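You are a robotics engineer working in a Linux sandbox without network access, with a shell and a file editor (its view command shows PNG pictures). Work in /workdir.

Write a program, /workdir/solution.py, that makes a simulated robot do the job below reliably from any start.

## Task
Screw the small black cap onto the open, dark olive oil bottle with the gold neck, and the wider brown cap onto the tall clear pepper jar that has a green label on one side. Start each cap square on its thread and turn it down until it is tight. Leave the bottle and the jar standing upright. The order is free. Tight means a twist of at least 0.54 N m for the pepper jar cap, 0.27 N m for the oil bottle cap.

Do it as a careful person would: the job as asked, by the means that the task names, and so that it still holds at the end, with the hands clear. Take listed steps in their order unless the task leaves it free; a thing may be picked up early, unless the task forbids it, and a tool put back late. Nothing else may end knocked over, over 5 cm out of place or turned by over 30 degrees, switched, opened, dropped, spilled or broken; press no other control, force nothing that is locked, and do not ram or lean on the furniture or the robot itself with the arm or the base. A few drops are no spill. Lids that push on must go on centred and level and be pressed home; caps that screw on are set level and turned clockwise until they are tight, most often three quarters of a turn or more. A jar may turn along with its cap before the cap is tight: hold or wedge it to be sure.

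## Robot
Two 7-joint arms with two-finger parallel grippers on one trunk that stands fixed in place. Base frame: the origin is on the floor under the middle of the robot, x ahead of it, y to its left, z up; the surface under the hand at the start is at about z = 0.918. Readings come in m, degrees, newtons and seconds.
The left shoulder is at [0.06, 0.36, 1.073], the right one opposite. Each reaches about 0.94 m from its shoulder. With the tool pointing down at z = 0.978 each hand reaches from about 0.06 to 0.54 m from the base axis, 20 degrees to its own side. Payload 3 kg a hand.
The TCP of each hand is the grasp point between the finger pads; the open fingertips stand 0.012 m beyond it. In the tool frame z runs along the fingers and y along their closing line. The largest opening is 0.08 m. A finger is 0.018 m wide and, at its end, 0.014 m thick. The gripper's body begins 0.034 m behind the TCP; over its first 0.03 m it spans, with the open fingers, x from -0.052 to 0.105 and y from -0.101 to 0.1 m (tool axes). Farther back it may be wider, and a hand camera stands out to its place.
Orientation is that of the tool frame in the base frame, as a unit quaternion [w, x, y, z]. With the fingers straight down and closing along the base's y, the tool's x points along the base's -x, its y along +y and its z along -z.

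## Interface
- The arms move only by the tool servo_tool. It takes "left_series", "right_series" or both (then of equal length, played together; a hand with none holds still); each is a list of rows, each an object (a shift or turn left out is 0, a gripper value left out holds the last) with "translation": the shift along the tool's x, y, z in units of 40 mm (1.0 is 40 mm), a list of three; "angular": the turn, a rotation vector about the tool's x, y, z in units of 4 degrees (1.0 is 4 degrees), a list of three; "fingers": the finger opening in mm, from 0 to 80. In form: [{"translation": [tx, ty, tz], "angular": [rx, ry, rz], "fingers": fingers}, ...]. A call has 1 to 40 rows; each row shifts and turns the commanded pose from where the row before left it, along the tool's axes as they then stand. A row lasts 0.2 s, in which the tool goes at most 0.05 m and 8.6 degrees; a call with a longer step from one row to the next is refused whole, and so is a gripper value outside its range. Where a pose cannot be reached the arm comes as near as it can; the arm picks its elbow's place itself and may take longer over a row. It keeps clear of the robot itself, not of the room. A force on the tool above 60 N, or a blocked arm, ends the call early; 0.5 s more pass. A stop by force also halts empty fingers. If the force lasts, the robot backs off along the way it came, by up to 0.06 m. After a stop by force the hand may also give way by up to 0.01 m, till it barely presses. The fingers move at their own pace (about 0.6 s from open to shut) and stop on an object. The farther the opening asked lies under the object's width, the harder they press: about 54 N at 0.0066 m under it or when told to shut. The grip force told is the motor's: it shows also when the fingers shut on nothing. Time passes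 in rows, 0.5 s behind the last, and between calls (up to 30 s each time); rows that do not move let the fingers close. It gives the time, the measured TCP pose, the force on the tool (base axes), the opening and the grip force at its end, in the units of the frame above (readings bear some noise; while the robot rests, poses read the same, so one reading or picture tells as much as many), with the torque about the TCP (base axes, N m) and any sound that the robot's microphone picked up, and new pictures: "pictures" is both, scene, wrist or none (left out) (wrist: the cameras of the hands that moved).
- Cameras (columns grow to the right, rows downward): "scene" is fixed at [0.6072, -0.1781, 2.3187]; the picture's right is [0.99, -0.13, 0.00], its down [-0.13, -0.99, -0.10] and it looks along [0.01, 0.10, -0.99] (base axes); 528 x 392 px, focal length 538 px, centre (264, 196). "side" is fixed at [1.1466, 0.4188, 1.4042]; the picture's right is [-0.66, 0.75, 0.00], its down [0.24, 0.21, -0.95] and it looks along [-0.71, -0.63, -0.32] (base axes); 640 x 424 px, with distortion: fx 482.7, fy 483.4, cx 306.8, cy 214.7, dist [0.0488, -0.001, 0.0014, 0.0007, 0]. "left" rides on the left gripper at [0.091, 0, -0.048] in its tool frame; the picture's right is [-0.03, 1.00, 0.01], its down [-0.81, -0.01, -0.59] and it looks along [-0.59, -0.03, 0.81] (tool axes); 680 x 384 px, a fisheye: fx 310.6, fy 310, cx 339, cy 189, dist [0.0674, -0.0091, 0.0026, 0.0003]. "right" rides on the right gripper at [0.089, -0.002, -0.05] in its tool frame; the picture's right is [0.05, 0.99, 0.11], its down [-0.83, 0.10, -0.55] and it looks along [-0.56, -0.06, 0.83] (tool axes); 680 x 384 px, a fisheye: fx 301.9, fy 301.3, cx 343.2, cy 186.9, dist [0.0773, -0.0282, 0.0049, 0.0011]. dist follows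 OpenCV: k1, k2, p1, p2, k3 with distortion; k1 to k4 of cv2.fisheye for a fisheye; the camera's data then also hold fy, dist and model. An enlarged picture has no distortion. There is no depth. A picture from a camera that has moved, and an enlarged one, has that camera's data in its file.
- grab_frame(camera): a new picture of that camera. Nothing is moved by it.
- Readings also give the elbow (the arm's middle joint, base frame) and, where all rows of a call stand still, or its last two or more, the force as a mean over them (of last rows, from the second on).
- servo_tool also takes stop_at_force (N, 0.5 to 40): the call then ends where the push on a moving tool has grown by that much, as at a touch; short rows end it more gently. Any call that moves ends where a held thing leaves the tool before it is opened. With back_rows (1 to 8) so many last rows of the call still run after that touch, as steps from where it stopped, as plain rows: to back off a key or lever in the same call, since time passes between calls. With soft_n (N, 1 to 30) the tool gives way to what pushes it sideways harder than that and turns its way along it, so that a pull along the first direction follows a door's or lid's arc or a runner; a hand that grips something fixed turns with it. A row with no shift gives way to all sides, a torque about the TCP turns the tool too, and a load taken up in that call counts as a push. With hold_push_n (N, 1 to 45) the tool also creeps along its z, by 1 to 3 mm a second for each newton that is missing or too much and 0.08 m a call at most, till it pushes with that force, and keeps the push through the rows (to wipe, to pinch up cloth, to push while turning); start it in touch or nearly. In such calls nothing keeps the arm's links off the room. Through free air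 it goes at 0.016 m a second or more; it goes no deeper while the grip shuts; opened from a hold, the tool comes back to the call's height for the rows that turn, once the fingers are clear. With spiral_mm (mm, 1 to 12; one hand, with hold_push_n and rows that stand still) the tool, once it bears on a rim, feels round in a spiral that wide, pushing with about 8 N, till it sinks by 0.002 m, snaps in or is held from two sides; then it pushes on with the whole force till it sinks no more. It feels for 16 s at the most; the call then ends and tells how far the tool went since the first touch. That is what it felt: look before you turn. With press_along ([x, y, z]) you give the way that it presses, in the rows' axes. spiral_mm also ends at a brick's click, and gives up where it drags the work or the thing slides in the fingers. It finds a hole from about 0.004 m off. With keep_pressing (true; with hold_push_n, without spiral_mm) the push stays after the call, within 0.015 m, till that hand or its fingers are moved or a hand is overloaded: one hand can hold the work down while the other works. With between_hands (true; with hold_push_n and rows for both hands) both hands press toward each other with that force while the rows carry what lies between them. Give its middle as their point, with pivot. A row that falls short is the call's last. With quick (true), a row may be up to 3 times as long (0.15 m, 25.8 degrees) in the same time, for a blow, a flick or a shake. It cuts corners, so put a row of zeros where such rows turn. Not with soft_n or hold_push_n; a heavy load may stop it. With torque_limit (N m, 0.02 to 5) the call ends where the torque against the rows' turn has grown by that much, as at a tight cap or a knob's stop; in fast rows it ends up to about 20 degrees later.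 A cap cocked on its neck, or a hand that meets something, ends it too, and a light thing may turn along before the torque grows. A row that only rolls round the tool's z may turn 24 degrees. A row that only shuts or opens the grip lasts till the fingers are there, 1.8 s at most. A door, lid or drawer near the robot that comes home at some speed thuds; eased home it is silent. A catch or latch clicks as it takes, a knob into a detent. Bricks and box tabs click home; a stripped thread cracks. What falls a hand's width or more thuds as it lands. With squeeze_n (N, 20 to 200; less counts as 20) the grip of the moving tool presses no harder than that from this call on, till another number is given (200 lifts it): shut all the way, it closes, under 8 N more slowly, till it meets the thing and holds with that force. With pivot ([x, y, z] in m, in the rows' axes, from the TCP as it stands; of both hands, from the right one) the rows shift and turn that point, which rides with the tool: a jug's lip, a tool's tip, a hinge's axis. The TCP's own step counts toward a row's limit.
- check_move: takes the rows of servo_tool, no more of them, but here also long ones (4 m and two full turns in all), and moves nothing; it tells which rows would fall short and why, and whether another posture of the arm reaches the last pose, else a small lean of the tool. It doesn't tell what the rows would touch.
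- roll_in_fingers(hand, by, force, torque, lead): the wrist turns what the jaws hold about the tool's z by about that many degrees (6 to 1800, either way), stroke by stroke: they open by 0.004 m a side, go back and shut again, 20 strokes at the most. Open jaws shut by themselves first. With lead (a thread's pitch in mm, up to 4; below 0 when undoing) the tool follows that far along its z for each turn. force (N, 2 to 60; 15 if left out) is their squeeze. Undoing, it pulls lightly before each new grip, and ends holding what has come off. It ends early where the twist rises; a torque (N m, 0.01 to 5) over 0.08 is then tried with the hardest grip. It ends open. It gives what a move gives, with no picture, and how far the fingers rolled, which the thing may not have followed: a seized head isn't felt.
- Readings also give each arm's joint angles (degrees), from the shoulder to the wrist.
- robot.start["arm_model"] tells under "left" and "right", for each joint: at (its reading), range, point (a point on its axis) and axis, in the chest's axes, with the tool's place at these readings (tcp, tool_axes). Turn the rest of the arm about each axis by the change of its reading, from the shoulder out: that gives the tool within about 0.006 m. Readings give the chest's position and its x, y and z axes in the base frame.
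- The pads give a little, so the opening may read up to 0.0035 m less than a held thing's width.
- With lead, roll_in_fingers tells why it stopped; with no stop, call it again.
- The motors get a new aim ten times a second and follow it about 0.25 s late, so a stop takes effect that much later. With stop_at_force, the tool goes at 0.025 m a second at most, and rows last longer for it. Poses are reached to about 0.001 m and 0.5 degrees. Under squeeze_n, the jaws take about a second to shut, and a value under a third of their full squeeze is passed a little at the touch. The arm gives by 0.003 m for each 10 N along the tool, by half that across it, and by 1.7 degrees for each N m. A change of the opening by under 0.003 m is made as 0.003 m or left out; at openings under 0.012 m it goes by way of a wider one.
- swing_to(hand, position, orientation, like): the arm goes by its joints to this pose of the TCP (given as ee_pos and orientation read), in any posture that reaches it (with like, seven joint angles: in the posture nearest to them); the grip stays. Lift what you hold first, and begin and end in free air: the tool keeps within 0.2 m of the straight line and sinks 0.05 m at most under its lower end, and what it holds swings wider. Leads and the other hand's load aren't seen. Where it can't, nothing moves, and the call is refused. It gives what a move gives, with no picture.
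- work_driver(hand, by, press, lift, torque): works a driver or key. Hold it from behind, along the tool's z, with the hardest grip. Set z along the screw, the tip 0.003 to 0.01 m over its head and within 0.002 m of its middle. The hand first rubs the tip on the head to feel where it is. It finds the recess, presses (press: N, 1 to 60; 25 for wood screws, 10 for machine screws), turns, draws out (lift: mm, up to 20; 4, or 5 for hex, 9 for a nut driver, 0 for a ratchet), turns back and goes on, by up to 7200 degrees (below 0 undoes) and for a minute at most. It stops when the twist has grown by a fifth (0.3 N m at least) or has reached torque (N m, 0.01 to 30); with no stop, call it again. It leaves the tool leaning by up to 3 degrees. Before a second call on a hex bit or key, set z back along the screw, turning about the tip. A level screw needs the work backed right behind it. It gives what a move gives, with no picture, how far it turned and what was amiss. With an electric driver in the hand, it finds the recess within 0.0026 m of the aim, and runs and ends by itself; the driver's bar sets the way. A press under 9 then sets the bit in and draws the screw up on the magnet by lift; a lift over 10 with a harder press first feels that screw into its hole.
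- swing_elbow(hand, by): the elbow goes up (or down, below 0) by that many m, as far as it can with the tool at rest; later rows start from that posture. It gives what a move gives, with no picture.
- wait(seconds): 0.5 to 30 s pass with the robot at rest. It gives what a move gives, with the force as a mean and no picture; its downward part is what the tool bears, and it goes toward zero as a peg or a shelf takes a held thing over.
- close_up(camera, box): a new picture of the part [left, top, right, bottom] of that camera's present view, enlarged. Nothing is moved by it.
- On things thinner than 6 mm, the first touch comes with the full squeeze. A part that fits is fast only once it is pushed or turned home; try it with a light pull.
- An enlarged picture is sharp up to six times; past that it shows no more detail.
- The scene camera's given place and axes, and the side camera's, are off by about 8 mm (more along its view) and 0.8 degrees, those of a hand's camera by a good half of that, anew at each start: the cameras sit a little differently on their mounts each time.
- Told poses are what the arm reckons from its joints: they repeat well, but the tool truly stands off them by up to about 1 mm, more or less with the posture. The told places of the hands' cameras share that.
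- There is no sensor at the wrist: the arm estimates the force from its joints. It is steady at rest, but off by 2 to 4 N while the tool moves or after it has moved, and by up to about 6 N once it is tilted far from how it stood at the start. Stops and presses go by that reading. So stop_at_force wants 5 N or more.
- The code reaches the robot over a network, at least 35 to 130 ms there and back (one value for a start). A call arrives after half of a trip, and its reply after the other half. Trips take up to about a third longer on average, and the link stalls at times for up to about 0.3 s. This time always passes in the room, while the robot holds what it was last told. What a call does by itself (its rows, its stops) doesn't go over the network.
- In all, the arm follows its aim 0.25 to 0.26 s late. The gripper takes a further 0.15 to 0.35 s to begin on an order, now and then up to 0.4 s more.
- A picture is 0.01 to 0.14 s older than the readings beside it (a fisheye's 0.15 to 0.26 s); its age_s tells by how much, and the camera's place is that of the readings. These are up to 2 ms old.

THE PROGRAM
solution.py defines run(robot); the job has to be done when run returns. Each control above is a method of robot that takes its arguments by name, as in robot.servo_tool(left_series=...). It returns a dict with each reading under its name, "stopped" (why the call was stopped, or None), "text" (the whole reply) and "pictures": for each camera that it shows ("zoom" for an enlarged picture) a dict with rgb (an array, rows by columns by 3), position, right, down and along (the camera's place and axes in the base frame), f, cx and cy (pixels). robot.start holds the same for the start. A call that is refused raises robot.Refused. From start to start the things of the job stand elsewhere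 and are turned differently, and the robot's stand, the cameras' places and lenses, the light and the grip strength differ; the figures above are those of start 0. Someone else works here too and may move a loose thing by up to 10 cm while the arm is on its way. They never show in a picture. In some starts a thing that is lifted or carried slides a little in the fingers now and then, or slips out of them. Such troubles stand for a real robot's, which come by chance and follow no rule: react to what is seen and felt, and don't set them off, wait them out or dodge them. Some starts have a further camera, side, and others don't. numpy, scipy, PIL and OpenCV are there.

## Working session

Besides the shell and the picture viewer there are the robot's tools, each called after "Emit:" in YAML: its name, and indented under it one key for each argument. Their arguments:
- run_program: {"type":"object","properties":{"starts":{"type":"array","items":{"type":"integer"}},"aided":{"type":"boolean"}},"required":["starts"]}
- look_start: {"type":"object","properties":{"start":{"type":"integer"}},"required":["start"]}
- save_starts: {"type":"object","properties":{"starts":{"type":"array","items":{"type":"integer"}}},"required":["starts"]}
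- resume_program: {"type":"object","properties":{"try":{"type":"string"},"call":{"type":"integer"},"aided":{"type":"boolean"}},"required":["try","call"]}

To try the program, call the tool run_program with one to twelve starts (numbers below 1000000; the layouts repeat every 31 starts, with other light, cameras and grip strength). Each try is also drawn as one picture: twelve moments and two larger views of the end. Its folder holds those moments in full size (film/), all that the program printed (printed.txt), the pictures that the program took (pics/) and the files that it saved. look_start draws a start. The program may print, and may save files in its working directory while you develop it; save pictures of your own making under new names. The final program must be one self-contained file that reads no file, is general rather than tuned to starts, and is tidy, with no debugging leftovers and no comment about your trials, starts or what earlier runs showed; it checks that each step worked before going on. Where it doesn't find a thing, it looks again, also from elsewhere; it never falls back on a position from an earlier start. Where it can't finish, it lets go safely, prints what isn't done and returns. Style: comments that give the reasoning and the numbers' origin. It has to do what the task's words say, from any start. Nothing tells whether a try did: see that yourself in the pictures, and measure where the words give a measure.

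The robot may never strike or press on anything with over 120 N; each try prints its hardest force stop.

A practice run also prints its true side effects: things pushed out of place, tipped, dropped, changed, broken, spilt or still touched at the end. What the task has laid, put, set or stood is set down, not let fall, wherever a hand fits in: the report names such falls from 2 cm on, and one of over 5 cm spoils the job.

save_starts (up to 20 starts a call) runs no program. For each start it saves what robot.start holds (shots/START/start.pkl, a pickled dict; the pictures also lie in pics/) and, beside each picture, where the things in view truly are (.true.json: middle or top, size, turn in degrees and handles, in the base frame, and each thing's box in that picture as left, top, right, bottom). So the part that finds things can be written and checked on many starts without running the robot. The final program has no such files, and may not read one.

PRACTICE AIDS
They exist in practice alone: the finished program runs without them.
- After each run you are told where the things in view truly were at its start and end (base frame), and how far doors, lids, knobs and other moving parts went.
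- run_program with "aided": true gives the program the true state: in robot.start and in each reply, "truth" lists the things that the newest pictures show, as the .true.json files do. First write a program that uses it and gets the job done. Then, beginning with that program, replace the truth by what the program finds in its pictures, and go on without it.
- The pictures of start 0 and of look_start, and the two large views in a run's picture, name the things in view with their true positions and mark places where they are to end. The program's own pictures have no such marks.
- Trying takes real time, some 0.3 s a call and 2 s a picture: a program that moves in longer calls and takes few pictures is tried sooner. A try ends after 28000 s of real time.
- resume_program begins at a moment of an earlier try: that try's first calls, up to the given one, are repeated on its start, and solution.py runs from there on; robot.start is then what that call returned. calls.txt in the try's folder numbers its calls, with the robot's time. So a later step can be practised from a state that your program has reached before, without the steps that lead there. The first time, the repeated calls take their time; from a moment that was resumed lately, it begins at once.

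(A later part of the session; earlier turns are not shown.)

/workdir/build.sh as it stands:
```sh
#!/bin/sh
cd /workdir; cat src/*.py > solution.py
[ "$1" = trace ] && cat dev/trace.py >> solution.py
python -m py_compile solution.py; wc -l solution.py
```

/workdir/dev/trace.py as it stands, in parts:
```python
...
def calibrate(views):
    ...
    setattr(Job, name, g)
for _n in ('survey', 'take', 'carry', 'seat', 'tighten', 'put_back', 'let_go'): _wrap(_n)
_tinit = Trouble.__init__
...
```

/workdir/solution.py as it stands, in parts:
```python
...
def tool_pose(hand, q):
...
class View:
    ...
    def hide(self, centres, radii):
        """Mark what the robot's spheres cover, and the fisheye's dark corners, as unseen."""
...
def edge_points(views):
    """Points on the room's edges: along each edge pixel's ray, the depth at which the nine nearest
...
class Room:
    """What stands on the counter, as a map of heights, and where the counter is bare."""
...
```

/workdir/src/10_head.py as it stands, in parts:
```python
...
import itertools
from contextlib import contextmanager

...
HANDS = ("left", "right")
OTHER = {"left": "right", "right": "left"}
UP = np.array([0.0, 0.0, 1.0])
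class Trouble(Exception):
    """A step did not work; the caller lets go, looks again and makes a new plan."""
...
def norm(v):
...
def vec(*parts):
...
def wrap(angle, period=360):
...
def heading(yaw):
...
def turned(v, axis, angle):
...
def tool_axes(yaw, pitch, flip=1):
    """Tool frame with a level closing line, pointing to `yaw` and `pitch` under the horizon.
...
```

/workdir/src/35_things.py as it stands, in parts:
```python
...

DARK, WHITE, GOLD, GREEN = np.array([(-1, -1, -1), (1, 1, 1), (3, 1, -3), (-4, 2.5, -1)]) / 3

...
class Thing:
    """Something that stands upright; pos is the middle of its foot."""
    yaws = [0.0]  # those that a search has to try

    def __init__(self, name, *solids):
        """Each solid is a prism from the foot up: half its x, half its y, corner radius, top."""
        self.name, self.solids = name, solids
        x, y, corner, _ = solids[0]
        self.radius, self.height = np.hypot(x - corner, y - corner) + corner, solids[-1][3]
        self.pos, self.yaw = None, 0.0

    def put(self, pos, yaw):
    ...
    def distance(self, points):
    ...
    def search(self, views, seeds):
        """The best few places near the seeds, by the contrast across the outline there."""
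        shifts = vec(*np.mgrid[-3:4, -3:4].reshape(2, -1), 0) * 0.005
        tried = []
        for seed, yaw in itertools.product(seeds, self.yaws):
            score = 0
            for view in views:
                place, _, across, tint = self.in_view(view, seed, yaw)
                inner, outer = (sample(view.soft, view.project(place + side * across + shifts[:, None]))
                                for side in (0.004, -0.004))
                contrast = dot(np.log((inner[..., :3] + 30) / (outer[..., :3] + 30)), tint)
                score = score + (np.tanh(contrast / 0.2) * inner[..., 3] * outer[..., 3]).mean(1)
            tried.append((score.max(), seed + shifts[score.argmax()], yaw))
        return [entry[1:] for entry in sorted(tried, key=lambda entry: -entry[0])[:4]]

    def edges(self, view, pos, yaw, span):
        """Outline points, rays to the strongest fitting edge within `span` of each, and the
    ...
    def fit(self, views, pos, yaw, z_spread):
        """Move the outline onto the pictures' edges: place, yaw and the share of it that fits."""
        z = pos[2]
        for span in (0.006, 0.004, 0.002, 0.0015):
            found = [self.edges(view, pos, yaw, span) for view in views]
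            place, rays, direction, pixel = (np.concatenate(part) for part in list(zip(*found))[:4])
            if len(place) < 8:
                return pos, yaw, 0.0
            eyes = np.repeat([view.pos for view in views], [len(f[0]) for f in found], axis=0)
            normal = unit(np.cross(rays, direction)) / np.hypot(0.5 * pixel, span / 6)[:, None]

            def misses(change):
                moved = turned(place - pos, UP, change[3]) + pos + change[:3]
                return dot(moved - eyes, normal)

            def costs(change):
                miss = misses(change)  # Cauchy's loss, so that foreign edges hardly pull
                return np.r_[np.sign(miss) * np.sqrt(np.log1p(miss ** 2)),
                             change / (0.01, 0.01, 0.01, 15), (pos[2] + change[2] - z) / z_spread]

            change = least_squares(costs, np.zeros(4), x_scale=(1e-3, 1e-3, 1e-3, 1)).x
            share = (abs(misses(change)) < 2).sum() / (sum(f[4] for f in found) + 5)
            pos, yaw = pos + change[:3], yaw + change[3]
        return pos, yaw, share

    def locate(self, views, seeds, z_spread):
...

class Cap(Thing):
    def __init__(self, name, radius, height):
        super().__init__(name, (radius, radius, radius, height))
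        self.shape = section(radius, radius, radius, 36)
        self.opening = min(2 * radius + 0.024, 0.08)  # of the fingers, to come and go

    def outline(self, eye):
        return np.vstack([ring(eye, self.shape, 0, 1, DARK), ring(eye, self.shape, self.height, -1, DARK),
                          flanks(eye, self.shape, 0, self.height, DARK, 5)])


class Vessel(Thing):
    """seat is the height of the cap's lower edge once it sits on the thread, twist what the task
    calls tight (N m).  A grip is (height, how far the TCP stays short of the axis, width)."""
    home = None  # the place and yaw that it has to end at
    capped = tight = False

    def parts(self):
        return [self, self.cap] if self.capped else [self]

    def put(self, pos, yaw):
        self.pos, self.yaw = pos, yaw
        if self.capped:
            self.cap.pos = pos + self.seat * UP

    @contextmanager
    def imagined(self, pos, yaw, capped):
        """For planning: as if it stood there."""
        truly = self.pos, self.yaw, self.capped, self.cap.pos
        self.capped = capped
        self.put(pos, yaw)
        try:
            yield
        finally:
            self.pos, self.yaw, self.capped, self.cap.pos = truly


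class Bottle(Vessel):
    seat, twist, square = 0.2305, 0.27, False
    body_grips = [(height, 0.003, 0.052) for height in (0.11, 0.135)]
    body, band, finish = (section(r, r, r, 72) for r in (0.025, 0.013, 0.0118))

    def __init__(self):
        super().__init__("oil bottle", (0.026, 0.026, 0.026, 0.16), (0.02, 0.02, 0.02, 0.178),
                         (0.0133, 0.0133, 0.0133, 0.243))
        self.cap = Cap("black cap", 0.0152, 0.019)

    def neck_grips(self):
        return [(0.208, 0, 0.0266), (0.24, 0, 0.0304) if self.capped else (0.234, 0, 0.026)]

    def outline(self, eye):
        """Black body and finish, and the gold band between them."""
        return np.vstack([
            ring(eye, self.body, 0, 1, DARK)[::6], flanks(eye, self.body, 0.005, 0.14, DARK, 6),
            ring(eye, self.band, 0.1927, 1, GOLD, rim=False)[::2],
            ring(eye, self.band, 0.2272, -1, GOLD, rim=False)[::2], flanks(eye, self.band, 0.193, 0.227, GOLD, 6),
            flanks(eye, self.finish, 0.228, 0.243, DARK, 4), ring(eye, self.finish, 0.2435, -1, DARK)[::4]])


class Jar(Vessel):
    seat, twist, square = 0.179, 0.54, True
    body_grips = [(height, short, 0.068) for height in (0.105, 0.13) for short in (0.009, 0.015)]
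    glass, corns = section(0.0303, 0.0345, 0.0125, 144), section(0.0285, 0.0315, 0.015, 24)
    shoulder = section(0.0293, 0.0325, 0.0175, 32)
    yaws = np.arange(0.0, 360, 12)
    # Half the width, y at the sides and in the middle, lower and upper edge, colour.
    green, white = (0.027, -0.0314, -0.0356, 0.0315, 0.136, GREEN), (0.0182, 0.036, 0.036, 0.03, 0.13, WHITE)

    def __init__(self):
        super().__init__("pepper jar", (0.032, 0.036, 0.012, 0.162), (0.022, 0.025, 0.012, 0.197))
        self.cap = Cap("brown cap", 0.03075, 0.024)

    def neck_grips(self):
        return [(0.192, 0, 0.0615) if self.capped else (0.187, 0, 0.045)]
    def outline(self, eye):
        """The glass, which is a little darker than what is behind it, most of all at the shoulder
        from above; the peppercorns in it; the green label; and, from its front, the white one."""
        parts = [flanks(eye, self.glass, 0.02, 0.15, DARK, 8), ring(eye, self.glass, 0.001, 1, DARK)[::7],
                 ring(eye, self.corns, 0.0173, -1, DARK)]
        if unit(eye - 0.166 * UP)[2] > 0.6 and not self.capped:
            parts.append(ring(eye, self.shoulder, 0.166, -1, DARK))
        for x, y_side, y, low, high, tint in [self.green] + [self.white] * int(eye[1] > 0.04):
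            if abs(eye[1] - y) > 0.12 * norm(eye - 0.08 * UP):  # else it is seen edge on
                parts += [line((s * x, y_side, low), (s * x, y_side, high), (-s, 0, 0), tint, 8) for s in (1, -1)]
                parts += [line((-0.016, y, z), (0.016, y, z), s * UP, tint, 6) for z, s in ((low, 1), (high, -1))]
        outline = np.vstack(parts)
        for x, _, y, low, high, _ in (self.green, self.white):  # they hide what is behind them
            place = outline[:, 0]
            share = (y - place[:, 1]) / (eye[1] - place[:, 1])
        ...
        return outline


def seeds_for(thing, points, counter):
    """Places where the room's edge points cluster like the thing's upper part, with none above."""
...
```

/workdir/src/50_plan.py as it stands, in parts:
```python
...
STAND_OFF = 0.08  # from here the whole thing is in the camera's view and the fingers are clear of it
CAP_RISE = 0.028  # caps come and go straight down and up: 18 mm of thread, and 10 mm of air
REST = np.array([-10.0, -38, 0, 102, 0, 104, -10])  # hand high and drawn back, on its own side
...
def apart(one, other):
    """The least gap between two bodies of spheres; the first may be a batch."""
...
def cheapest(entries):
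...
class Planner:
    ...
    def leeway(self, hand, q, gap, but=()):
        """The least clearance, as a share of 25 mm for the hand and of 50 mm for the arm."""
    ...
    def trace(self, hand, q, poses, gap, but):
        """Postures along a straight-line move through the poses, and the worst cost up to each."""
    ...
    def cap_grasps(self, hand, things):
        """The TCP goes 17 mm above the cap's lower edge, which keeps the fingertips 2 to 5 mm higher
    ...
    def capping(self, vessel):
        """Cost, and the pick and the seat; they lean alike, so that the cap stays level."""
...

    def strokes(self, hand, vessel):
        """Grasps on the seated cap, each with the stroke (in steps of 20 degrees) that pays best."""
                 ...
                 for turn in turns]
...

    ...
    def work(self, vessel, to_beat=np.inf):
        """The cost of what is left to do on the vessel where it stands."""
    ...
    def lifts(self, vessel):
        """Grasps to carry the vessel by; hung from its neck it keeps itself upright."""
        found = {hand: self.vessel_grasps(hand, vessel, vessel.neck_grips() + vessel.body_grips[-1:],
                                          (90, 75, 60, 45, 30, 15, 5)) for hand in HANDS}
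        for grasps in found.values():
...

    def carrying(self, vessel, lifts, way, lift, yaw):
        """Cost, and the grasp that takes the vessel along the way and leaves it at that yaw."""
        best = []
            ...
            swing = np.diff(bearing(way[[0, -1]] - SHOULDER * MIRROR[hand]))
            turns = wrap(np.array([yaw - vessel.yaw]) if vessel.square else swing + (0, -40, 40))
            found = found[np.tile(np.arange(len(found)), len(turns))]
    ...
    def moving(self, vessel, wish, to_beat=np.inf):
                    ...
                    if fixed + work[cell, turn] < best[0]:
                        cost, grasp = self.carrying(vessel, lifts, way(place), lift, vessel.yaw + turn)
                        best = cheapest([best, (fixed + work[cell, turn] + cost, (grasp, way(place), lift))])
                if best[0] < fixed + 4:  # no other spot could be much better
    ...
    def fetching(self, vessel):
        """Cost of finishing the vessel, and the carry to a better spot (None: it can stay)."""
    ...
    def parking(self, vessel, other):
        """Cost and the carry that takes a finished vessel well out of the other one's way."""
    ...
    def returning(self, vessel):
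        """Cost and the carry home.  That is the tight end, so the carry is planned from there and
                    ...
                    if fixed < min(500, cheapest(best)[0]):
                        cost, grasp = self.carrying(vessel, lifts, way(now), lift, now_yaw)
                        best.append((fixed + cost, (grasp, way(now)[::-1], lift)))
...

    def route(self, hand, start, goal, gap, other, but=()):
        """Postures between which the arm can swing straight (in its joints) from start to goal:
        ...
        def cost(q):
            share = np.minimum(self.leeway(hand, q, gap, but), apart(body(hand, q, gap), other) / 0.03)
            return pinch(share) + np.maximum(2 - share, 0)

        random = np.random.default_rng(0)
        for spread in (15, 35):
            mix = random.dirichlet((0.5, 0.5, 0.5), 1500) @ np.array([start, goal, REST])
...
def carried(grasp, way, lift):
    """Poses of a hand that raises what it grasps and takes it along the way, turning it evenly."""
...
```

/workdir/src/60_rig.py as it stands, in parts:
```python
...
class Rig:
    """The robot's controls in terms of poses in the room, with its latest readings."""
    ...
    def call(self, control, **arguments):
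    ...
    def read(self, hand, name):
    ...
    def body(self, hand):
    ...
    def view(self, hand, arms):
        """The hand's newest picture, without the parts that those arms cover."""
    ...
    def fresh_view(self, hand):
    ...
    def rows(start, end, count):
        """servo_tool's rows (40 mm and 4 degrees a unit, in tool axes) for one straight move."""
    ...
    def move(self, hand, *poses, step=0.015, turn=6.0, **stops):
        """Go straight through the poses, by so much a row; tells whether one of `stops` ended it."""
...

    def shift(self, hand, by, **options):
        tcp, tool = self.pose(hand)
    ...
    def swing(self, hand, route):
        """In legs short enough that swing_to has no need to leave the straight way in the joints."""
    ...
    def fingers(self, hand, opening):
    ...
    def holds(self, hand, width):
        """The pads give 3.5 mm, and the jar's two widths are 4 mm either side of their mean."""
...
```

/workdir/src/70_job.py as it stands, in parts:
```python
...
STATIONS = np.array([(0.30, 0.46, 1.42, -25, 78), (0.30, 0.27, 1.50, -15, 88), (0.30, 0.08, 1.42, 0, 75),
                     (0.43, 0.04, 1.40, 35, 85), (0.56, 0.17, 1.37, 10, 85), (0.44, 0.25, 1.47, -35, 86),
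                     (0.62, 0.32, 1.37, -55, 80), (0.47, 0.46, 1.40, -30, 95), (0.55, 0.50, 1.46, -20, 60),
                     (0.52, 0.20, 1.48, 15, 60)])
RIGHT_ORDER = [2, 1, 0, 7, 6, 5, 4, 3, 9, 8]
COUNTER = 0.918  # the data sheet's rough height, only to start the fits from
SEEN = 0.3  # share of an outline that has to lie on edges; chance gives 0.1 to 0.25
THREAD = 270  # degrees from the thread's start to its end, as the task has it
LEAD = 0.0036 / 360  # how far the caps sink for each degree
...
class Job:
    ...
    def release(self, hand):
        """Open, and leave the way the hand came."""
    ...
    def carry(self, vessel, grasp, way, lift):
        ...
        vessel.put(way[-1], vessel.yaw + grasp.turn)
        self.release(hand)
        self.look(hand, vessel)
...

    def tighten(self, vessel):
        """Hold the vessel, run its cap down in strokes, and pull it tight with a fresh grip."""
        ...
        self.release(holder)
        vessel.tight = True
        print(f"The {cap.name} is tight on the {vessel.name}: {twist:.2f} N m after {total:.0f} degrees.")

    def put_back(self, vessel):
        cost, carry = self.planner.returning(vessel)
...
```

```bash
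cd /workdir && python - <<'E'
p='src/35_things.py'; s=open(p).read()
s=s.replace('''    """Something that stands upright; pos is the middle of its foot."""
    yaws = [0.0]  # those that a search has to try
''','''    """Something that stands upright; pos is the middle of its foot (None: not found)."""
    square = False
    doubts = 0  # looks that failed although it had not moved
''')
s=s.replace("itertools.product(seeds, self.yaws)","itertools.product(seeds, np.arange(0.0, 360, 12) if self.square else [self.yaw])")
s=s.replace("    yaws = np.arange(0.0, 360, 12)\n","")
s=s.replace("pos, yaw = pos + change[:3], yaw + change[3]","pos, yaw = pos + change[:3], yaw + self.square * change[3]")
s=s.replace("turned(place - pos, UP, change[3])","turned(place - pos, UP, self.square * change[3])")
s=s.replace('''class Cap(Thing):
    def __init__''','''class Cap(Thing):
    grasp = hangs = None  # while it is in a hand: how it was picked, and its foot in tool axes

    def __init__''')
s=s.replace('''    capped = tight = False

    def parts(self):
        return [self, self.cap] if self.capped else [self]

    def put(self, pos, yaw):
        self.pos, self.yaw = pos, yaw
        if self.capped:
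            self.cap.pos = pos + self.seat * UP
''','''    capped = tight = False
    failures = 0

    def parts(self):
        return [self, self.cap] if self.capped else [self]

    def cap_offset(self):
        return (self.seat - self.tight * THREAD * LEAD) * UP

    def put(self, pos, yaw):
        self.pos, self.yaw = pos, yaw
        if self.capped:
            self.cap.pos = pos + self.cap_offset()

    def outline(self, eye):
        own = self.bare_outline(eye)
        if not self.capped:
            return own
        cap = self.cap.outline(eye - self.cap_offset())
        cap[:, 0] += self.cap_offset()
        return np.vstack([own[own[:, 0, 2] < self.seat - 0.015], cap])  # from above it hides 15 mm
''')
s=s.replace('''    def outline(self, eye):
        """Black body''','''    def bare_outline(self, eye):
        """Black body''').replace('''    def outline(self, eye):
        """The glass''','''    def bare_outline(self, eye):
        """The glass''').replace(" > 0.6 and not self.capped:"," > 0.6:")
s=s.replace('''
    def neck_grips(self):
        return [(0.208, 0, 0.0266), (0.24, 0, 0.0304) if self.capped else (0.234, 0, 0.026)]
''','').replace('''
    def neck_grips(self):
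        return [(0.192, 0, 0.0615) if self.capped else (0.187, 0, 0.045)]
''','')
s=s.replace('''    def cap_offset(self):''','''    def lifting_grips(self):
        """A cap bears the vessel only once it is screwed down."""
        top = [self.cap_grip] if self.tight else [] if self.capped else [self.mouth_grip]
        return top + self.neck_grips + self.body_grips[-1:]

    def cap_offset(self):''')
s=s.replace("(0.11, 0.135)]\n","(0.11, 0.135)]\n    neck_grips, mouth_grip, cap_grip = [(0.208, 0, 0.0266)], (0.234, 0, 0.026), (0.24, 0, 0.0304)\n")
s=s.replace("(0.009, 0.015)]\n","(0.009, 0.015)]\n    neck_grips, mouth_grip, cap_grip = [], (0.187, 0, 0.045), (0.192, 0, 0.0615)\n")
s=s.replace("DARK, WHITE, GOLD, GREEN =","THREAD = 270  # degrees from a thread's start to its end: the task's three quarters of a turn\nLEAD = 0.0036 / 360  # how far the caps sink for each degree\nDARK, WHITE, GOLD, GREEN =")
open(p,'w').write(s)

p='src/50_plan.py'; s=open(p).read()
s=s.replace('''vessel.neck_grips() + vessel.body_grips[-1:],
                                          (90, 75, 60, 45, 30, 15, 5)) for hand in HANDS}''','''vessel.lifting_grips(), (90, 75, 60, 45, 30, 15, 5))
                 for hand in HANDS}''')
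s=s.replace('''    def carrying(self, vessel, lifts, way, lift, yaw):
        """Cost, and the grasp that takes the vessel along the way and leaves it at that yaw."""''','''    def carrying(self, vessel, lifts, way, lift, yaws):
        """Cost, and the grasp that takes the vessel along the way and leaves it at one of those
        yaws; with none given, it turns about as the arm does."""''')
s=s.replace("wrap(np.array([yaw - vessel.yaw]) if vessel.square else swing + (0, -40, 40))","wrap(np.subtract(yaws, vessel.yaw) if yaws else swing + (0, -40, 40))")
s=s.replace("                        cost, grasp = self.carrying(vessel, lifts, way(place), lift, vessel.yaw + turn)\n","                        yaws = [vessel.yaw + turn] if vessel.square else None\n                        cost, grasp = self.carrying(vessel, lifts, way(place), lift, yaws)\n")
s=s.replace("way(now), lift, now_yaw)","way(now), lift, [now_yaw])")
s=s.replace('''    def strokes(self, hand, vessel):''','''    def placing(self, things):
        """Cost and the pose in which the hand that has the cap things[0] brings it, level, to its pos."""
        held = things[0].grasp
        found = self.cap_grasps(held.hand, things)
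        return cheapest((grasp.cost, grasp) for grasp in found[found.pitch * found.flip == held.pitch * held.flip])

    def laying(self, cap):
        """Move the held cap's pos to the nearest free spot that it can be laid at; gives the pose."""
        room = self.room
        free = np.minimum(room.bare, room.distance(room.cells, [cap]) - 0.04) > cap.radius + 0.02
        rating = np.where(free, norm(room.cells - cap.pos), np.inf)
        while rating.min() < 0.5:
            cap.pos = room.cells.reshape(-1, 3)[rating.argmin()]
            cost, grasp = self.placing([cap])
            if cost < 4:
                return grasp
            rating[norm(room.cells - cap.pos) < 0.06] = np.inf
        raise Trouble(f"no room to lay the {cap.name} down")

    def strokes(self, hand, vessel):''')
s=s.replace('''    def route(self, hand, start, goal, gap, other, but=()):''','''    def route(self, hand, start, goal, gap, other, held):''')
s=s.replace('''            share = np.minimum(self.leeway(hand, q, gap, but), apart(body(hand, q, gap), other) / 0.03)
''','''            share = np.minimum(self.leeway(hand, q, gap, held), apart(body(hand, q, gap), other) / 0.03)
            for cap in held:
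                share = np.minimum(share, (self.room.distance(tool_pose(hand, q)[0], held) - cap.radius) / 0.025)
''')
s=s.replace("        random = np.random.default_rng(0)\n        for spread in (15, 35):","        random = np.random.default_rng(0)\n        for spread in (15, 35, 25):")
open(p,'w').write(s)

p='src/60_rig.py'; s=open(p).read()
s=s.replace('''    def shift(self, hand, by''','''    def settle(self, hand, pose):
        """A move ends up to 1 mm off; small ones after it take that out."""
        for _ in range(3):
            if norm(self.pose(hand)[0] - pose[0]) > 0.0005:
                self.move(hand, pose, step=0.005)

    def shift(self, hand, by''')
open(p,'w').write(s)

p='src/70_job.py'; s=open(p).read()
tighten=s[s.index("    def tighten(self, vessel):"):s.index("    def put_back(self, vessel):")]
head=s[:s.index("COUNTER = ")]
open(p,'w').write(head+'''ELSEWHERE = np.array([0.02, 0.1, 0, 25, -5])  # added to the stations when a thing was not found
COUNTER = 0.918  # the data sheet's rough height, only to start the fits from
# The share of an outline that has to lie on edges.  A true fit has 0.55 to 0.95, a chance one up
# to 0.25 in a whole survey and up to 0.45 in a single picture.
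SEEN_IN_SURVEY, SEEN = 0.35, 0.5
PATIENCE = 4  # failures after which a vessel is given up


class Job:
    def __init__(self, robot):
        self.rig = Rig(robot)
        self.vessels = [Bottle(), Jar()]
        self.caps = [vessel.cap for vessel in self.vessels]
        self.planner = None
        self.current = None  # the vessel that is being worked on
        self.away = []  # vessels that have to go back, the last first
        self.engaged = {}  # grasp and opening of each hand that is nearer to a thing than its stand-off

    # ----- Seeing

    def tour(self, stations):
        """Both hands' pictures from all stations."""
        rig, views = self.rig, []
        tours = {"left": stations, "right": stations[RIGHT_ORDER] * (1, -1, 1, -1, 1)}
        for hand in HANDS:
            rig.shift(hand, np.array([-0.05, 0, 1.4 - rig.pose(hand)[0][2]]), step=0.03)
            if not self.held(hand):
                rig.fingers(hand, 0.08)
        for number in range(len(stations)):
            series = {f"{hand}_series": rig.rows(rig.pose(hand), (tour[number, :3], tool_axes(*tour[number, 3:])), 12)
                      + [{}] for hand, tour in tours.items()}
            if rig.call("servo_tool", pictures="wrist", **series):
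                raise Trouble(f"the survey was stopped: {rig.now['stopped']}")
            views += [rig.view(hand, HANDS) for hand in HANDS]
        return views

    def survey(self, stations):
        """Find the things, and map the rest."""
        views = self.tour(stations)
        self.rig.mounts.update({hand: mount for hand, mount in calibrate(views).items() if not self.held(hand)})
        points = edge_points(views)
        found = {}
        for vessel in self.vessels:
            cap = vessel.cap
            found[vessel] = vessel.locate(views, seeds_for(vessel, points, COUNTER), 0.01)
            if not vessel.tight and cap.grasp is None:
                loose = cap.locate(views, seeds_for(cap, points, COUNTER), 0.01)
                on_top = cap.fit(views, found[vessel][0] + vessel.cap_offset(), 0, 0.003)
                vessel.capped = on_top[2] > max(loose[2], SEEN)
                if not vessel.capped:
                    found[cap] = loose
        for thing, (_, _, share) in list(found.items()):
            if share < SEEN_IN_SURVEY:
                print(f"The {thing.name} is not to be seen standing on the counter.")
                thing.pos = None
                del found[thing]
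        if not found:
            raise Trouble("none of the things is to be seen")
        counter = np.median([pos[2] for pos, _, _ in found.values()])
        for thing, (pos, yaw, _) in found.items():
            self.note(thing, *thing.fit(views, np.r_[pos[:2], counter], yaw, 1e-5)[:2])
        things = [thing for thing in self.vessels + self.caps if thing.pos is not None]
        self.planner = Planner(Room(views, points, counter, things))

    def note(self, thing, pos, yaw):
        """A vessel belongs where it was first seen, or where someone else has put it since."""
        if thing.pos is None or norm(pos - thing.pos) > 0.02:
            thing.doubts = 0
            if thing not in self.away:
                thing.home = pos, yaw
        thing.put(pos, yaw)

    def look(self, hand, thing, view=None):
        """Measure the thing afresh.  Trouble if it has been moved, since the plan then is stale; but
        once a survey has found it unmoved after that, a poorer picture will do."""
        pos, yaw, share = thing.fit([view or self.rig.fresh_view(hand)], thing.pos, thing.yaw, 1e-5)
        if share < SEEN - 0.1 * thing.doubts or norm(pos - thing.pos) > 0.012:
            thing.doubts += 1
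            raise Trouble(f"the {thing.name} is not where it should be")
        self.note(thing, pos, yaw)

    def look_past(self, hand, vessel):
        """Measure how the cap hangs in the hand, and the vessel beyond it; tells if that has stayed.
        One picture for both, so that the camera's errors cancel."""
        rig, cap = self.rig, vessel.cap
        view, (tcp, tool) = rig.fresh_view(hand), rig.pose(hand)
        pos, _, share = cap.fit([view], tcp + tool @ cap.hangs, 0, 0.0003)
        if not rig.holds(hand, cap.grasp.width):
            raise Trouble(f"the {cap.name} slipped out of the fingers")
        cap.hangs = (pos - tcp) @ tool
        view.hide(pos[None] + cap.height / 2 * UP, np.array([np.hypot(cap.radius, cap.height / 2)]))
        try:
            self.look(hand, vessel, view)
        except Trouble:  # a search 10 cm round saves a survey with the cap in the hand
            pos, yaw, share = vessel.locate([view], vessel.pos + 0.035 * GRID, 1e-5)
            if share < SEEN + 0.1:
                raise
            self.note(vessel, pos, yaw)
            return False
        return True

    # ----- Coming and going

    def held(self, hand):
        return [cap for cap in self.caps if cap.grasp is not None and cap.grasp.hand == hand]

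    def go(self, hand, q):
        rig = self.rig
        start, gap = rig.read(hand, "joint angles"), rig.read(hand, "finger_gap")
        if abs(start - q).max() > 4 or norm(tool_pose(hand, q)[0] - rig.pose(hand)[0]) > 0.008:
            rig.swing(hand, self.planner.route(hand, start, q, gap, rig.body(OTHER[hand]), self.held(hand)))

    def take(self, thing, grasp, opening):
        """Look from the stand-off and again from just outside the thing, then close on it."""
        rig, hand = self.rig, str(grasp.hand)
        if OTHER[hand] not in self.engaged:
            self.go(OTHER[hand], REST)
        rig.fingers(hand, opening)
        self.go(hand, grasp.entry)
        self.look(hand, thing)
        self.engaged[hand] = grasp, opening
        outside = grasp.rise * UP if grasp.rise else 0.6 * grasp.away
        rig.move(hand, (thing.pos + grasp.offset + outside, grasp.tool))
        self.look(hand, thing)
        tcp = thing.pos + grasp.offset
        if rig.move(hand, (tcp + outside, grasp.tool), (tcp, grasp.tool), step=0.005, stop_at_force=10):
            if norm(rig.pose(hand)[0] - tcp) > 0.004:
                raise Trouble(f"the fingers met something on their way to the {thing.name}")
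        rig.fingers(hand, 0)
        if not rig.holds(hand, grasp.width):
            raise Trouble(f"the fingers did not close on the {thing.name}")
        return hand

    def leave(self, hand):
        """Go back to the stand-off the way the hand came; it opens first, unless it carries a cap."""
        grasp, opening = self.engaged.pop(hand)
        if not self.held(hand):
            self.rig.fingers(hand, opening)
        tcp, tool = self.rig.pose(hand)
        above = tcp + grasp.rise * UP
        self.rig.move(hand, (above, tool), (above - (STAND_OFF - grasp.rise) * tool[:, 2], tool), step=0.012)

    def set_down(self, hand, height):
        """Lower what the hand holds until it bears; it may have slid in the fingers."""
        return self.rig.shift(hand, -(height + 0.004) * UP, step=0.002, stop_at_force=6)

    # ----- The steps

    def carry(self, vessel, grasp, way, lift):
        rig = self.rig
        hand = self.take(vessel, grasp, 0.08)
        way = way + np.linspace(1, 0, len(way))[:, None] * (vessel.pos - way[0])
        poses = carried(grasp, way, lift)
        if vessel not in self.away:
            self.away.append(vessel)
        try:
            rig.move(hand, poses[0], step=0.006)
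            rig.move(hand, *poses[1:], step=0.012, turn=4)
        except Trouble:
            if rig.holds(hand, grasp.width):  # back to where it stood
                reached = np.argmin([norm(tcp - rig.pose(hand)[0]) for tcp, _ in poses])
                rig.move(hand, *poses[:max(reached, 1)][::-1], step=0.012, turn=4)
            raise
        finally:
            if rig.holds(hand, grasp.width):
                self.set_down(hand, rig.pose(hand)[0][2] - grasp.offset[2] - vessel.pos[2])
        vessel.put(way[-1], vessel.yaw + grasp.turn)
        self.leave(hand)
        self.look(hand, vessel)

    def put_back(self, vessel):
        if norm(vessel.pos - vessel.home[0]) > 0.025 or abs(wrap(vessel.yaw - vessel.home[1])) > 20:
            cost, carry = self.planner.returning(vessel)
            if cost == np.inf:
                raise Trouble(f"no way back for the {vessel.name}")
            self.carry(vessel, *carry)
        self.away.remove(vessel)

    def pick_up(self, vessel):
        cap, (pick, _) = vessel.cap, self.planner.capping(vessel)[1]
        hand = self.take(cap, pick, cap.opening)
        tcp, tool = self.rig.pose(hand)
        cap.grasp, cap.hangs = pick, (cap.pos - tcp) @ tool * (1, 0, 1)  # the fingers centre it
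        self.leave(hand)

    def lay_down(self, cap):
        grasp, hand = self.planner.laying(cap), str(cap.grasp.hand)
        self.go(hand, grasp.entry)
        self.engaged[hand] = grasp, cap.opening
        self.rig.move(hand, (cap.pos + CAP_RISE * UP - grasp.tool @ cap.hangs, grasp.tool))
        self.set_down(hand, CAP_RISE)
        cap.grasp = None
        self.leave(hand)

    def seat(self, vessel):
        """Lower the held cap, level, until it sits on the thread."""
        rig, cap = self.rig, vessel.cap
        hand, depth = str(cap.grasp.hand), vessel.height - vessel.seat
        with vessel.imagined(vessel.pos, vessel.yaw, capped=True):
            cost, seat = self.planner.placing([cap, vessel])
        if cost == np.inf:
            return self.lay_down(cap)

        def pose(aside):
            return vessel.pos + vessel.cap_offset() + aside - seat.tool @ cap.hangs, seat.tool

        self.go(hand, seat.entry)
        if not self.look_past(hand, vessel):
            return None
        self.engaged[hand] = seat, cap.opening
        rig.move(hand, pose(CAP_RISE * UP))
        if not self.look_past(hand, vessel):
            return self.leave(hand)
        # The cap has 1.5 mm of play; if it lands on the rim instead, feel round in steps of 2 mm.
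        for aside in np.vstack([(0, 0, 0)] + [0.002 * n * heading(np.arange(0, 360, 60 / n)) for n in (1, 2)]):
            rig.settle(hand, pose(aside + (depth + 0.003) * UP))
            self.set_down(hand, depth + 0.003)
            if rig.pose(hand)[0][2] - pose(aside)[0][2] < depth / 2:
                break
            rig.shift(hand, 0.004 * UP)
        else:
            self.leave(hand)
            self.lay_down(cap)
            raise Trouble(f"the {cap.name} did not go over the neck")
        cap.grasp, vessel.capped = None, True
        vessel.put(vessel.pos, vessel.yaw)
        self.leave(hand)
        return self.look(hand, cap)

'''+tighten.replace("self.release(","self.leave(").replace("        vessel.tight = True\n","        vessel.tight = True\n        self.look(hand, vessel)\n")+'''    # ----- Their order

    def choose(self, todo):
        """Cost, carry (or None) and vessel of the easiest way to get on."""
        planner = self.planner
        costs = {vessel: planner.work(vessel) for vessel in todo}
        begun = [vessel for vessel in todo if (vessel.capped or vessel in self.away) and costs[vessel] < np.inf]
        vessel = min(begun or todo, key=costs.get)
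        if begun or costs[vessel] < 7:
            return costs[vessel], None, vessel
        cost, carry, vessel = cheapest((*planner.fetching(vessel), vessel) for vessel in todo)
        for other in self.vessels:
            if cost == np.inf and other is not vessel and other.pos is not None and other not in self.away:
                return (*planner.parking(other, vessel), other)
        return cost, carry, vessel

    def step(self):
        """Do the next thing; tells whether there was any."""
        standing = [vessel for vessel in self.vessels if vessel.pos is not None]
        todo = [vessel for vessel in standing
                if not vessel.tight and vessel.cap.pos is not None and vessel.failures < PATIENCE]
        waiting = [vessel for vessel in self.away if vessel in standing and vessel not in todo]
        for self.current in self.vessels:
            if self.current.cap.grasp is not None:
                self.seat(self.current) if self.current in todo else self.lay_down(self.current.cap)
                return True
        if todo:
            cost, carry, self.current = self.choose(todo)
            if cost == np.inf:
                raise Trouble(f"no way to get both hands to the {self.current.name}")
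            if carry:
                self.carry(self.current, *carry)
            elif self.current.capped:
                self.tighten(self.current)
            else:
                self.pick_up(self.current)
        elif waiting:
            self.put_back(waiting[-1])
        return bool(todo or waiting)

    def withdraw(self):
        """Get both hands clear, as far as that goes."""
        for cap in self.caps:
            if cap.grasp is not None and not self.rig.holds(cap.grasp.hand, cap.grasp.width):
                cap.grasp = None
        for hand in reversed(list(self.engaged)):
            with suppress(Trouble):
                self.leave(hand)
        for hand in sorted(HANDS, key=lambda hand: -self.rig.pose(hand)[0][2]) if self.planner else ():
            with suppress(Trouble):
                self.go(hand, REST)

    def left_to_do(self):
        return ([f"the {vessel.cap.name} is not tight on the {vessel.name}" for vessel in self.vessels
                 if not vessel.tight] + [f"the {vessel.name} is not back in its place" for vessel in self.away])


def run(robot):
    job, elsewhere = Job(robot), False
    for _ in range(2 * PATIENCE):
        try:
            job.current = None
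            job.survey(STATIONS + elsewhere * ELSEWHERE)
            for _ in range(20):  # twice what the job takes
                if not job.step():
                    break
        except Trouble as trouble:
            print(f"Looking again, since {trouble}.")
            if job.current:
                job.current.failures += 1
        job.withdraw()
        if not job.left_to_do():
            return
        elsewhere = not elsewhere and any(thing.pos is None for thing in job.vessels + job.caps)
    for cap in job.held("left") + job.held("right"):
        with suppress(Trouble):
            job.lay_down(cap)
    job.withdraw()
    print("Not done:", "; ".join(job.left_to_do()))
''')
p='src/10_head.py'; s=open(p).read(); s=s.replace("import contextmanager","import contextmanager, suppress"); open(p,'w').write(s)
p='src/35_things.py'; s=open(p).read()
s=s.replace("        shifts = vec(*np.mgrid[-3:4, -3:4].reshape(2, -1), 0) * 0.005\n        tried = []\n","        shifts, tried = 0.005 * GRID, []\n").replace("THREAD = 270","GRID = vec(*np.mgrid[-3:4, -3:4].reshape(2, -1), 0)\nTHREAD = 270")
open(p,'w').write(s)
p='dev/trace.py'; s=open(p).read(); s=s.replace("'put_back', 'let_go')","'put_back', 'withdraw', 'lay_down')"); open(p,'w').write(s)
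E
./build.sh trace; python -m pyflakes solution.py 2>/dev/null | head
```

```text
1592 solution.py
```

Emit:
run_program:
  starts: [2,0]
  aided: true

```text
start 2: the program ran to its end; ended at 37 s after 14 calls; force stops 0; side effects: none; picture: runs/021_start2/film.png
truly, at the start (base frame, m): olive oil bottle middle [0.452, -0.061, 1.029], turned 130.0 degrees; pepper jar middle [0.603, -0.095, 1.006], turned -32.0 degrees; vinegar bottle cap middle [0.588, -0.303, 1.168], turned -156.0 degrees; paper bag middle [0.599, -0.296, 1.04]; vinegar bottle middle [0.588, -0.302, 1.042], turned -156.0 degrees; paper towel roll middle [0.491, -0.62, 1.085], turned -160.0 degrees
truly, at the end (base frame, m): olive oil bottle middle [0.452, -0.061, 1.029], turned 130.0 degrees; pepper jar middle [0.603, -0.095, 1.006], turned -32.0 degrees; vinegar bottle cap middle [0.588, -0.303, 1.168], turned -156.0 degrees; paper towel roll middle [0.491, -0.62, 1.085], turned -160.0 degrees
truly, parts that move: salt jar clasp turns from 0 (shut) to 100 (open) degrees: 0 at the start, 0 to 0 on the way, 0 at the end; salt jar lid turns from 0 (shut) to 125 (open) degrees: -0 at the start, -0 to -0 on the way, -0 at the end
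 line 1210, in survey
    self.rig.mounts.update({hand: mount for hand, mount in calibrate(views).items() if not self.held(hand)})
                                                           ~~~~~~~~~^^^^^^^
  File "solution.py", line 1556, in calibrate
    m = _cal(views); _log('mounts', m)
  File "solution.py", line 621, in calibrate
    tcp, _, share = Pads().fit(own, np.zeros(3), 0, 0.01)
                    ~~~~~~~~~~^^^^^^^^^^^^^^^^^^^^^^^^^^^
  File "solution.py", line 1566, in _fit2
    _log('fit', self.name, len(views), r[0], 'moved', ((r[0] - pos) * 1000).round(1), 'yaw %.1f share %.2f' % r[1:3], _err(self, r))
                                                                                                                      ~~~~^^^^^^^^^
  File "solution.py", line 1561, in _err
    t = _TRUTH.get(_NAMES[self.name])
                   ~~~~~~^^^^^^^^^^^
KeyError: 'finger pads'

calls 14 real 38

start 0: the program ran to its end; ended at 37 s after 14 calls; force stops 0; side effects: none; picture: runs/021_start0/film.png
truly, at the start (base frame, m): olive oil bottle middle [0.527, -0.195, 1.04], turned 125.0 degrees; pepper jar middle [0.792, -0.124, 1.017], turned 151.0 degrees; vinegar bottle cap middle [0.646, -0.301, 1.179], turned -153.0 degrees; paper bag middle [0.657, -0.294, 1.051]; vinegar bottle middle [0.646, -0.301, 1.053], turned -153.0 degrees; oil bottle cap middle [0.668, 0.094, 0.928], turned -32.0 degrees; salt jar clasp middle [0.723, 0.36, 1.004], turned to 0.0 degrees (shut 0.0, open 100.0); salt jar lid middle [0.753, 0.39, 0.999], turned to -0.0 degrees (shut 0.0, open 125.0)
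truly, at the end (base frame, m): olive oil bottle middle [0.527, -0.195, 1.04], turned 125.0 degrees; pepper jar middle [0.792, -0.124, 1.017], turned 151.0 degrees; vinegar bottle cap middle [0.646, -0.301, 1.179], turned -153.0 degrees; paper towel roll middle [0.649, -0.605, 1.076], turned -56.0 degrees
truly, parts that move: salt jar clasp turns from 0 (shut) to 100 (open) degrees: 0 at the start, 0 to 0 on the way, 0 at the end; salt jar lid turns from 0 (shut) to 125 (open) degrees: -0 at the start, -0 to -0 on the way, -0 at the end
 line 1210, in survey
    self.rig.mounts.update({hand: mount for hand, mount in calibrate(views).items() if not self.held(hand)})
                                                           ~~~~~~~~~^^^^^^^
  File "solution.py", line 1556, in calibrate
    m = _cal(views); _log('mounts', m)
  File "solution.py", line 621, in calibrate
    tcp, _, share = Pads().fit(own, np.zeros(3), 0, 0.01)
                    ~~~~~~~~~~^^^^^^^^^^^^^^^^^^^^^^^^^^^
  File "solution.py", line 1566, in _fit2
    _log('fit', self.name, len(views), r[0], 'moved', ((r[0] - pos) * 1000).round(1), 'yaw %.1f share %.2f' % r[1:3], _err(self, r))
                                                                                                                      ~~~~^^^^^^^^^
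  File "solution.py", line 1561, in _err
    t = _TRUTH.get(_NAMES[self.name])
                   ~~~~~~^^^^^^^^^^^
KeyError: 'finger pads'

calls 14 real 38
```

```bash
cd /workdir && sed -i 's/_TRUTH.get(_NAMES\[self.name\])/_TRUTH.get(_NAMES.get(self.name))/' dev/trace.py && ./build.sh trace
```

```text
1592 solution.py
```

Emit:
run_program:
  starts: [2]
  aided: true

```text
start 2: the program ran to its end; ended at 829 s after 341 calls; force stops 9, the hardest at 338 N; side effects: pepper jar was pushed out of place; pepper jar/cap is still touched; picture: runs/022_start2/film.png
truly, at the start (base frame, m): olive oil bottle middle [0.452, -0.061, 1.029], turned 130.0 degrees; pepper jar middle [0.603, -0.095, 1.006], turned -32.0 degrees; vinegar bottle cap middle [0.588, -0.303, 1.168], turned -156.0 degrees; paper bag middle [0.599, -0.296, 1.04]; vinegar bottle middle [0.588, -0.302, 1.042], turned -156.0 degrees; paper towel roll middle [0.491, -0.62, 1.085], turned -160.0 degrees
truly, at the end (base frame, m): olive oil bottle middle [0.451, -0.062, 1.029], turned 128.0 degrees; pepper jar middle [0.387, 0.417, 1.32], turned 55.0 degrees; pepper jar cap middle [0.365, 0.414, 1.409], turned -82.0 degrees; vinegar bottle cap middle [0.588, -0.303, 1.168], turned -156.0 degrees; paper towel roll middle [0.491, -0.62, 1.085], turned -160.0 degrees
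truly, parts that move: salt jar clasp turns from 0 (shut) to 100 (open) degrees: 0 at the start, 0 to 0 on the way, 0 at the end; salt jar lid turns from 0 (shut) to 125 (open) degrees: -0 at the start, -0 to -0 on the way, -0 at the end; food cupboard right door turns from 0 (shut) to 105 (open) degrees: 0 at the start, 0 to 0 on the way, 0 at the end
stroke: total 120 twist -0.10 stopped False snug False
stroke: total 240 twist -0.01 stopped False snug False
stroke: total 269 twist 0.05 stopped True snug False
stroke: total 272 twist 0.68 stopped False snug True
The black cap is tight on the oil bottle: 0.68 N m after 272 degrees.
Looking again, since the left arm was stopped: stopped (left hand): the force on the tool passed its limit at 95 N (the readings are from after the stop); the commanded pose is now the measured one.
The pepper jar is not to be seen standing on the counter.
Looking again, since the left arm was stopped: stopped (left hand): the force on the tool passed its limit at 114 N (the readings are from after the stop); the commanded pose is now the measured one.
The pepper jar is not to be seen standing on the counter.
Looking again, since the left arm was stopped: stopped (left hand): the force on the tool passed its limit at 315 N (the readings are from after the stop); the commanded pose is now the measured one.
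The pepper jar is not to be seen standing on the counter.
Looking again, since the left arm was stopped: stopped (left hand): the force on the tool passed its limit at 91 N (the readings are from after the stop); the commanded pose is now the measured one.
The pepper jar is not to be seen standing on the counter.
Looking again, since the left arm was stopped: stopped (left hand): the force on the tool passed its limit at 338 N (the readings are from after the stop); the commanded pose is now the measured one.
The pepper jar is not to be seen standing on the counter.
Looking again, since the left arm was stopped: stopped (left hand): the force on the tool passed its limit at 145 N (the readings are from after the stop); the commanded pose is now the measured one.
The pepper jar is not to be seen standing on the counter.
Looking again, since the left arm was stopped: stopped (left hand): the force on the tool passed its limit at 89 N (the readings are from after the stop); the commanded pose is now the measured one.
The pepper jar is not to be seen standing on the counter.
Looking again, since the left arm was stopped: stopped (left hand): the force on the tool passed its limit at 294 N (the readings are from after the stop); the commanded pose is now the measured one.
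Not done: the brown cap is not tight on the pepper jar
calls 341 real 1255
```

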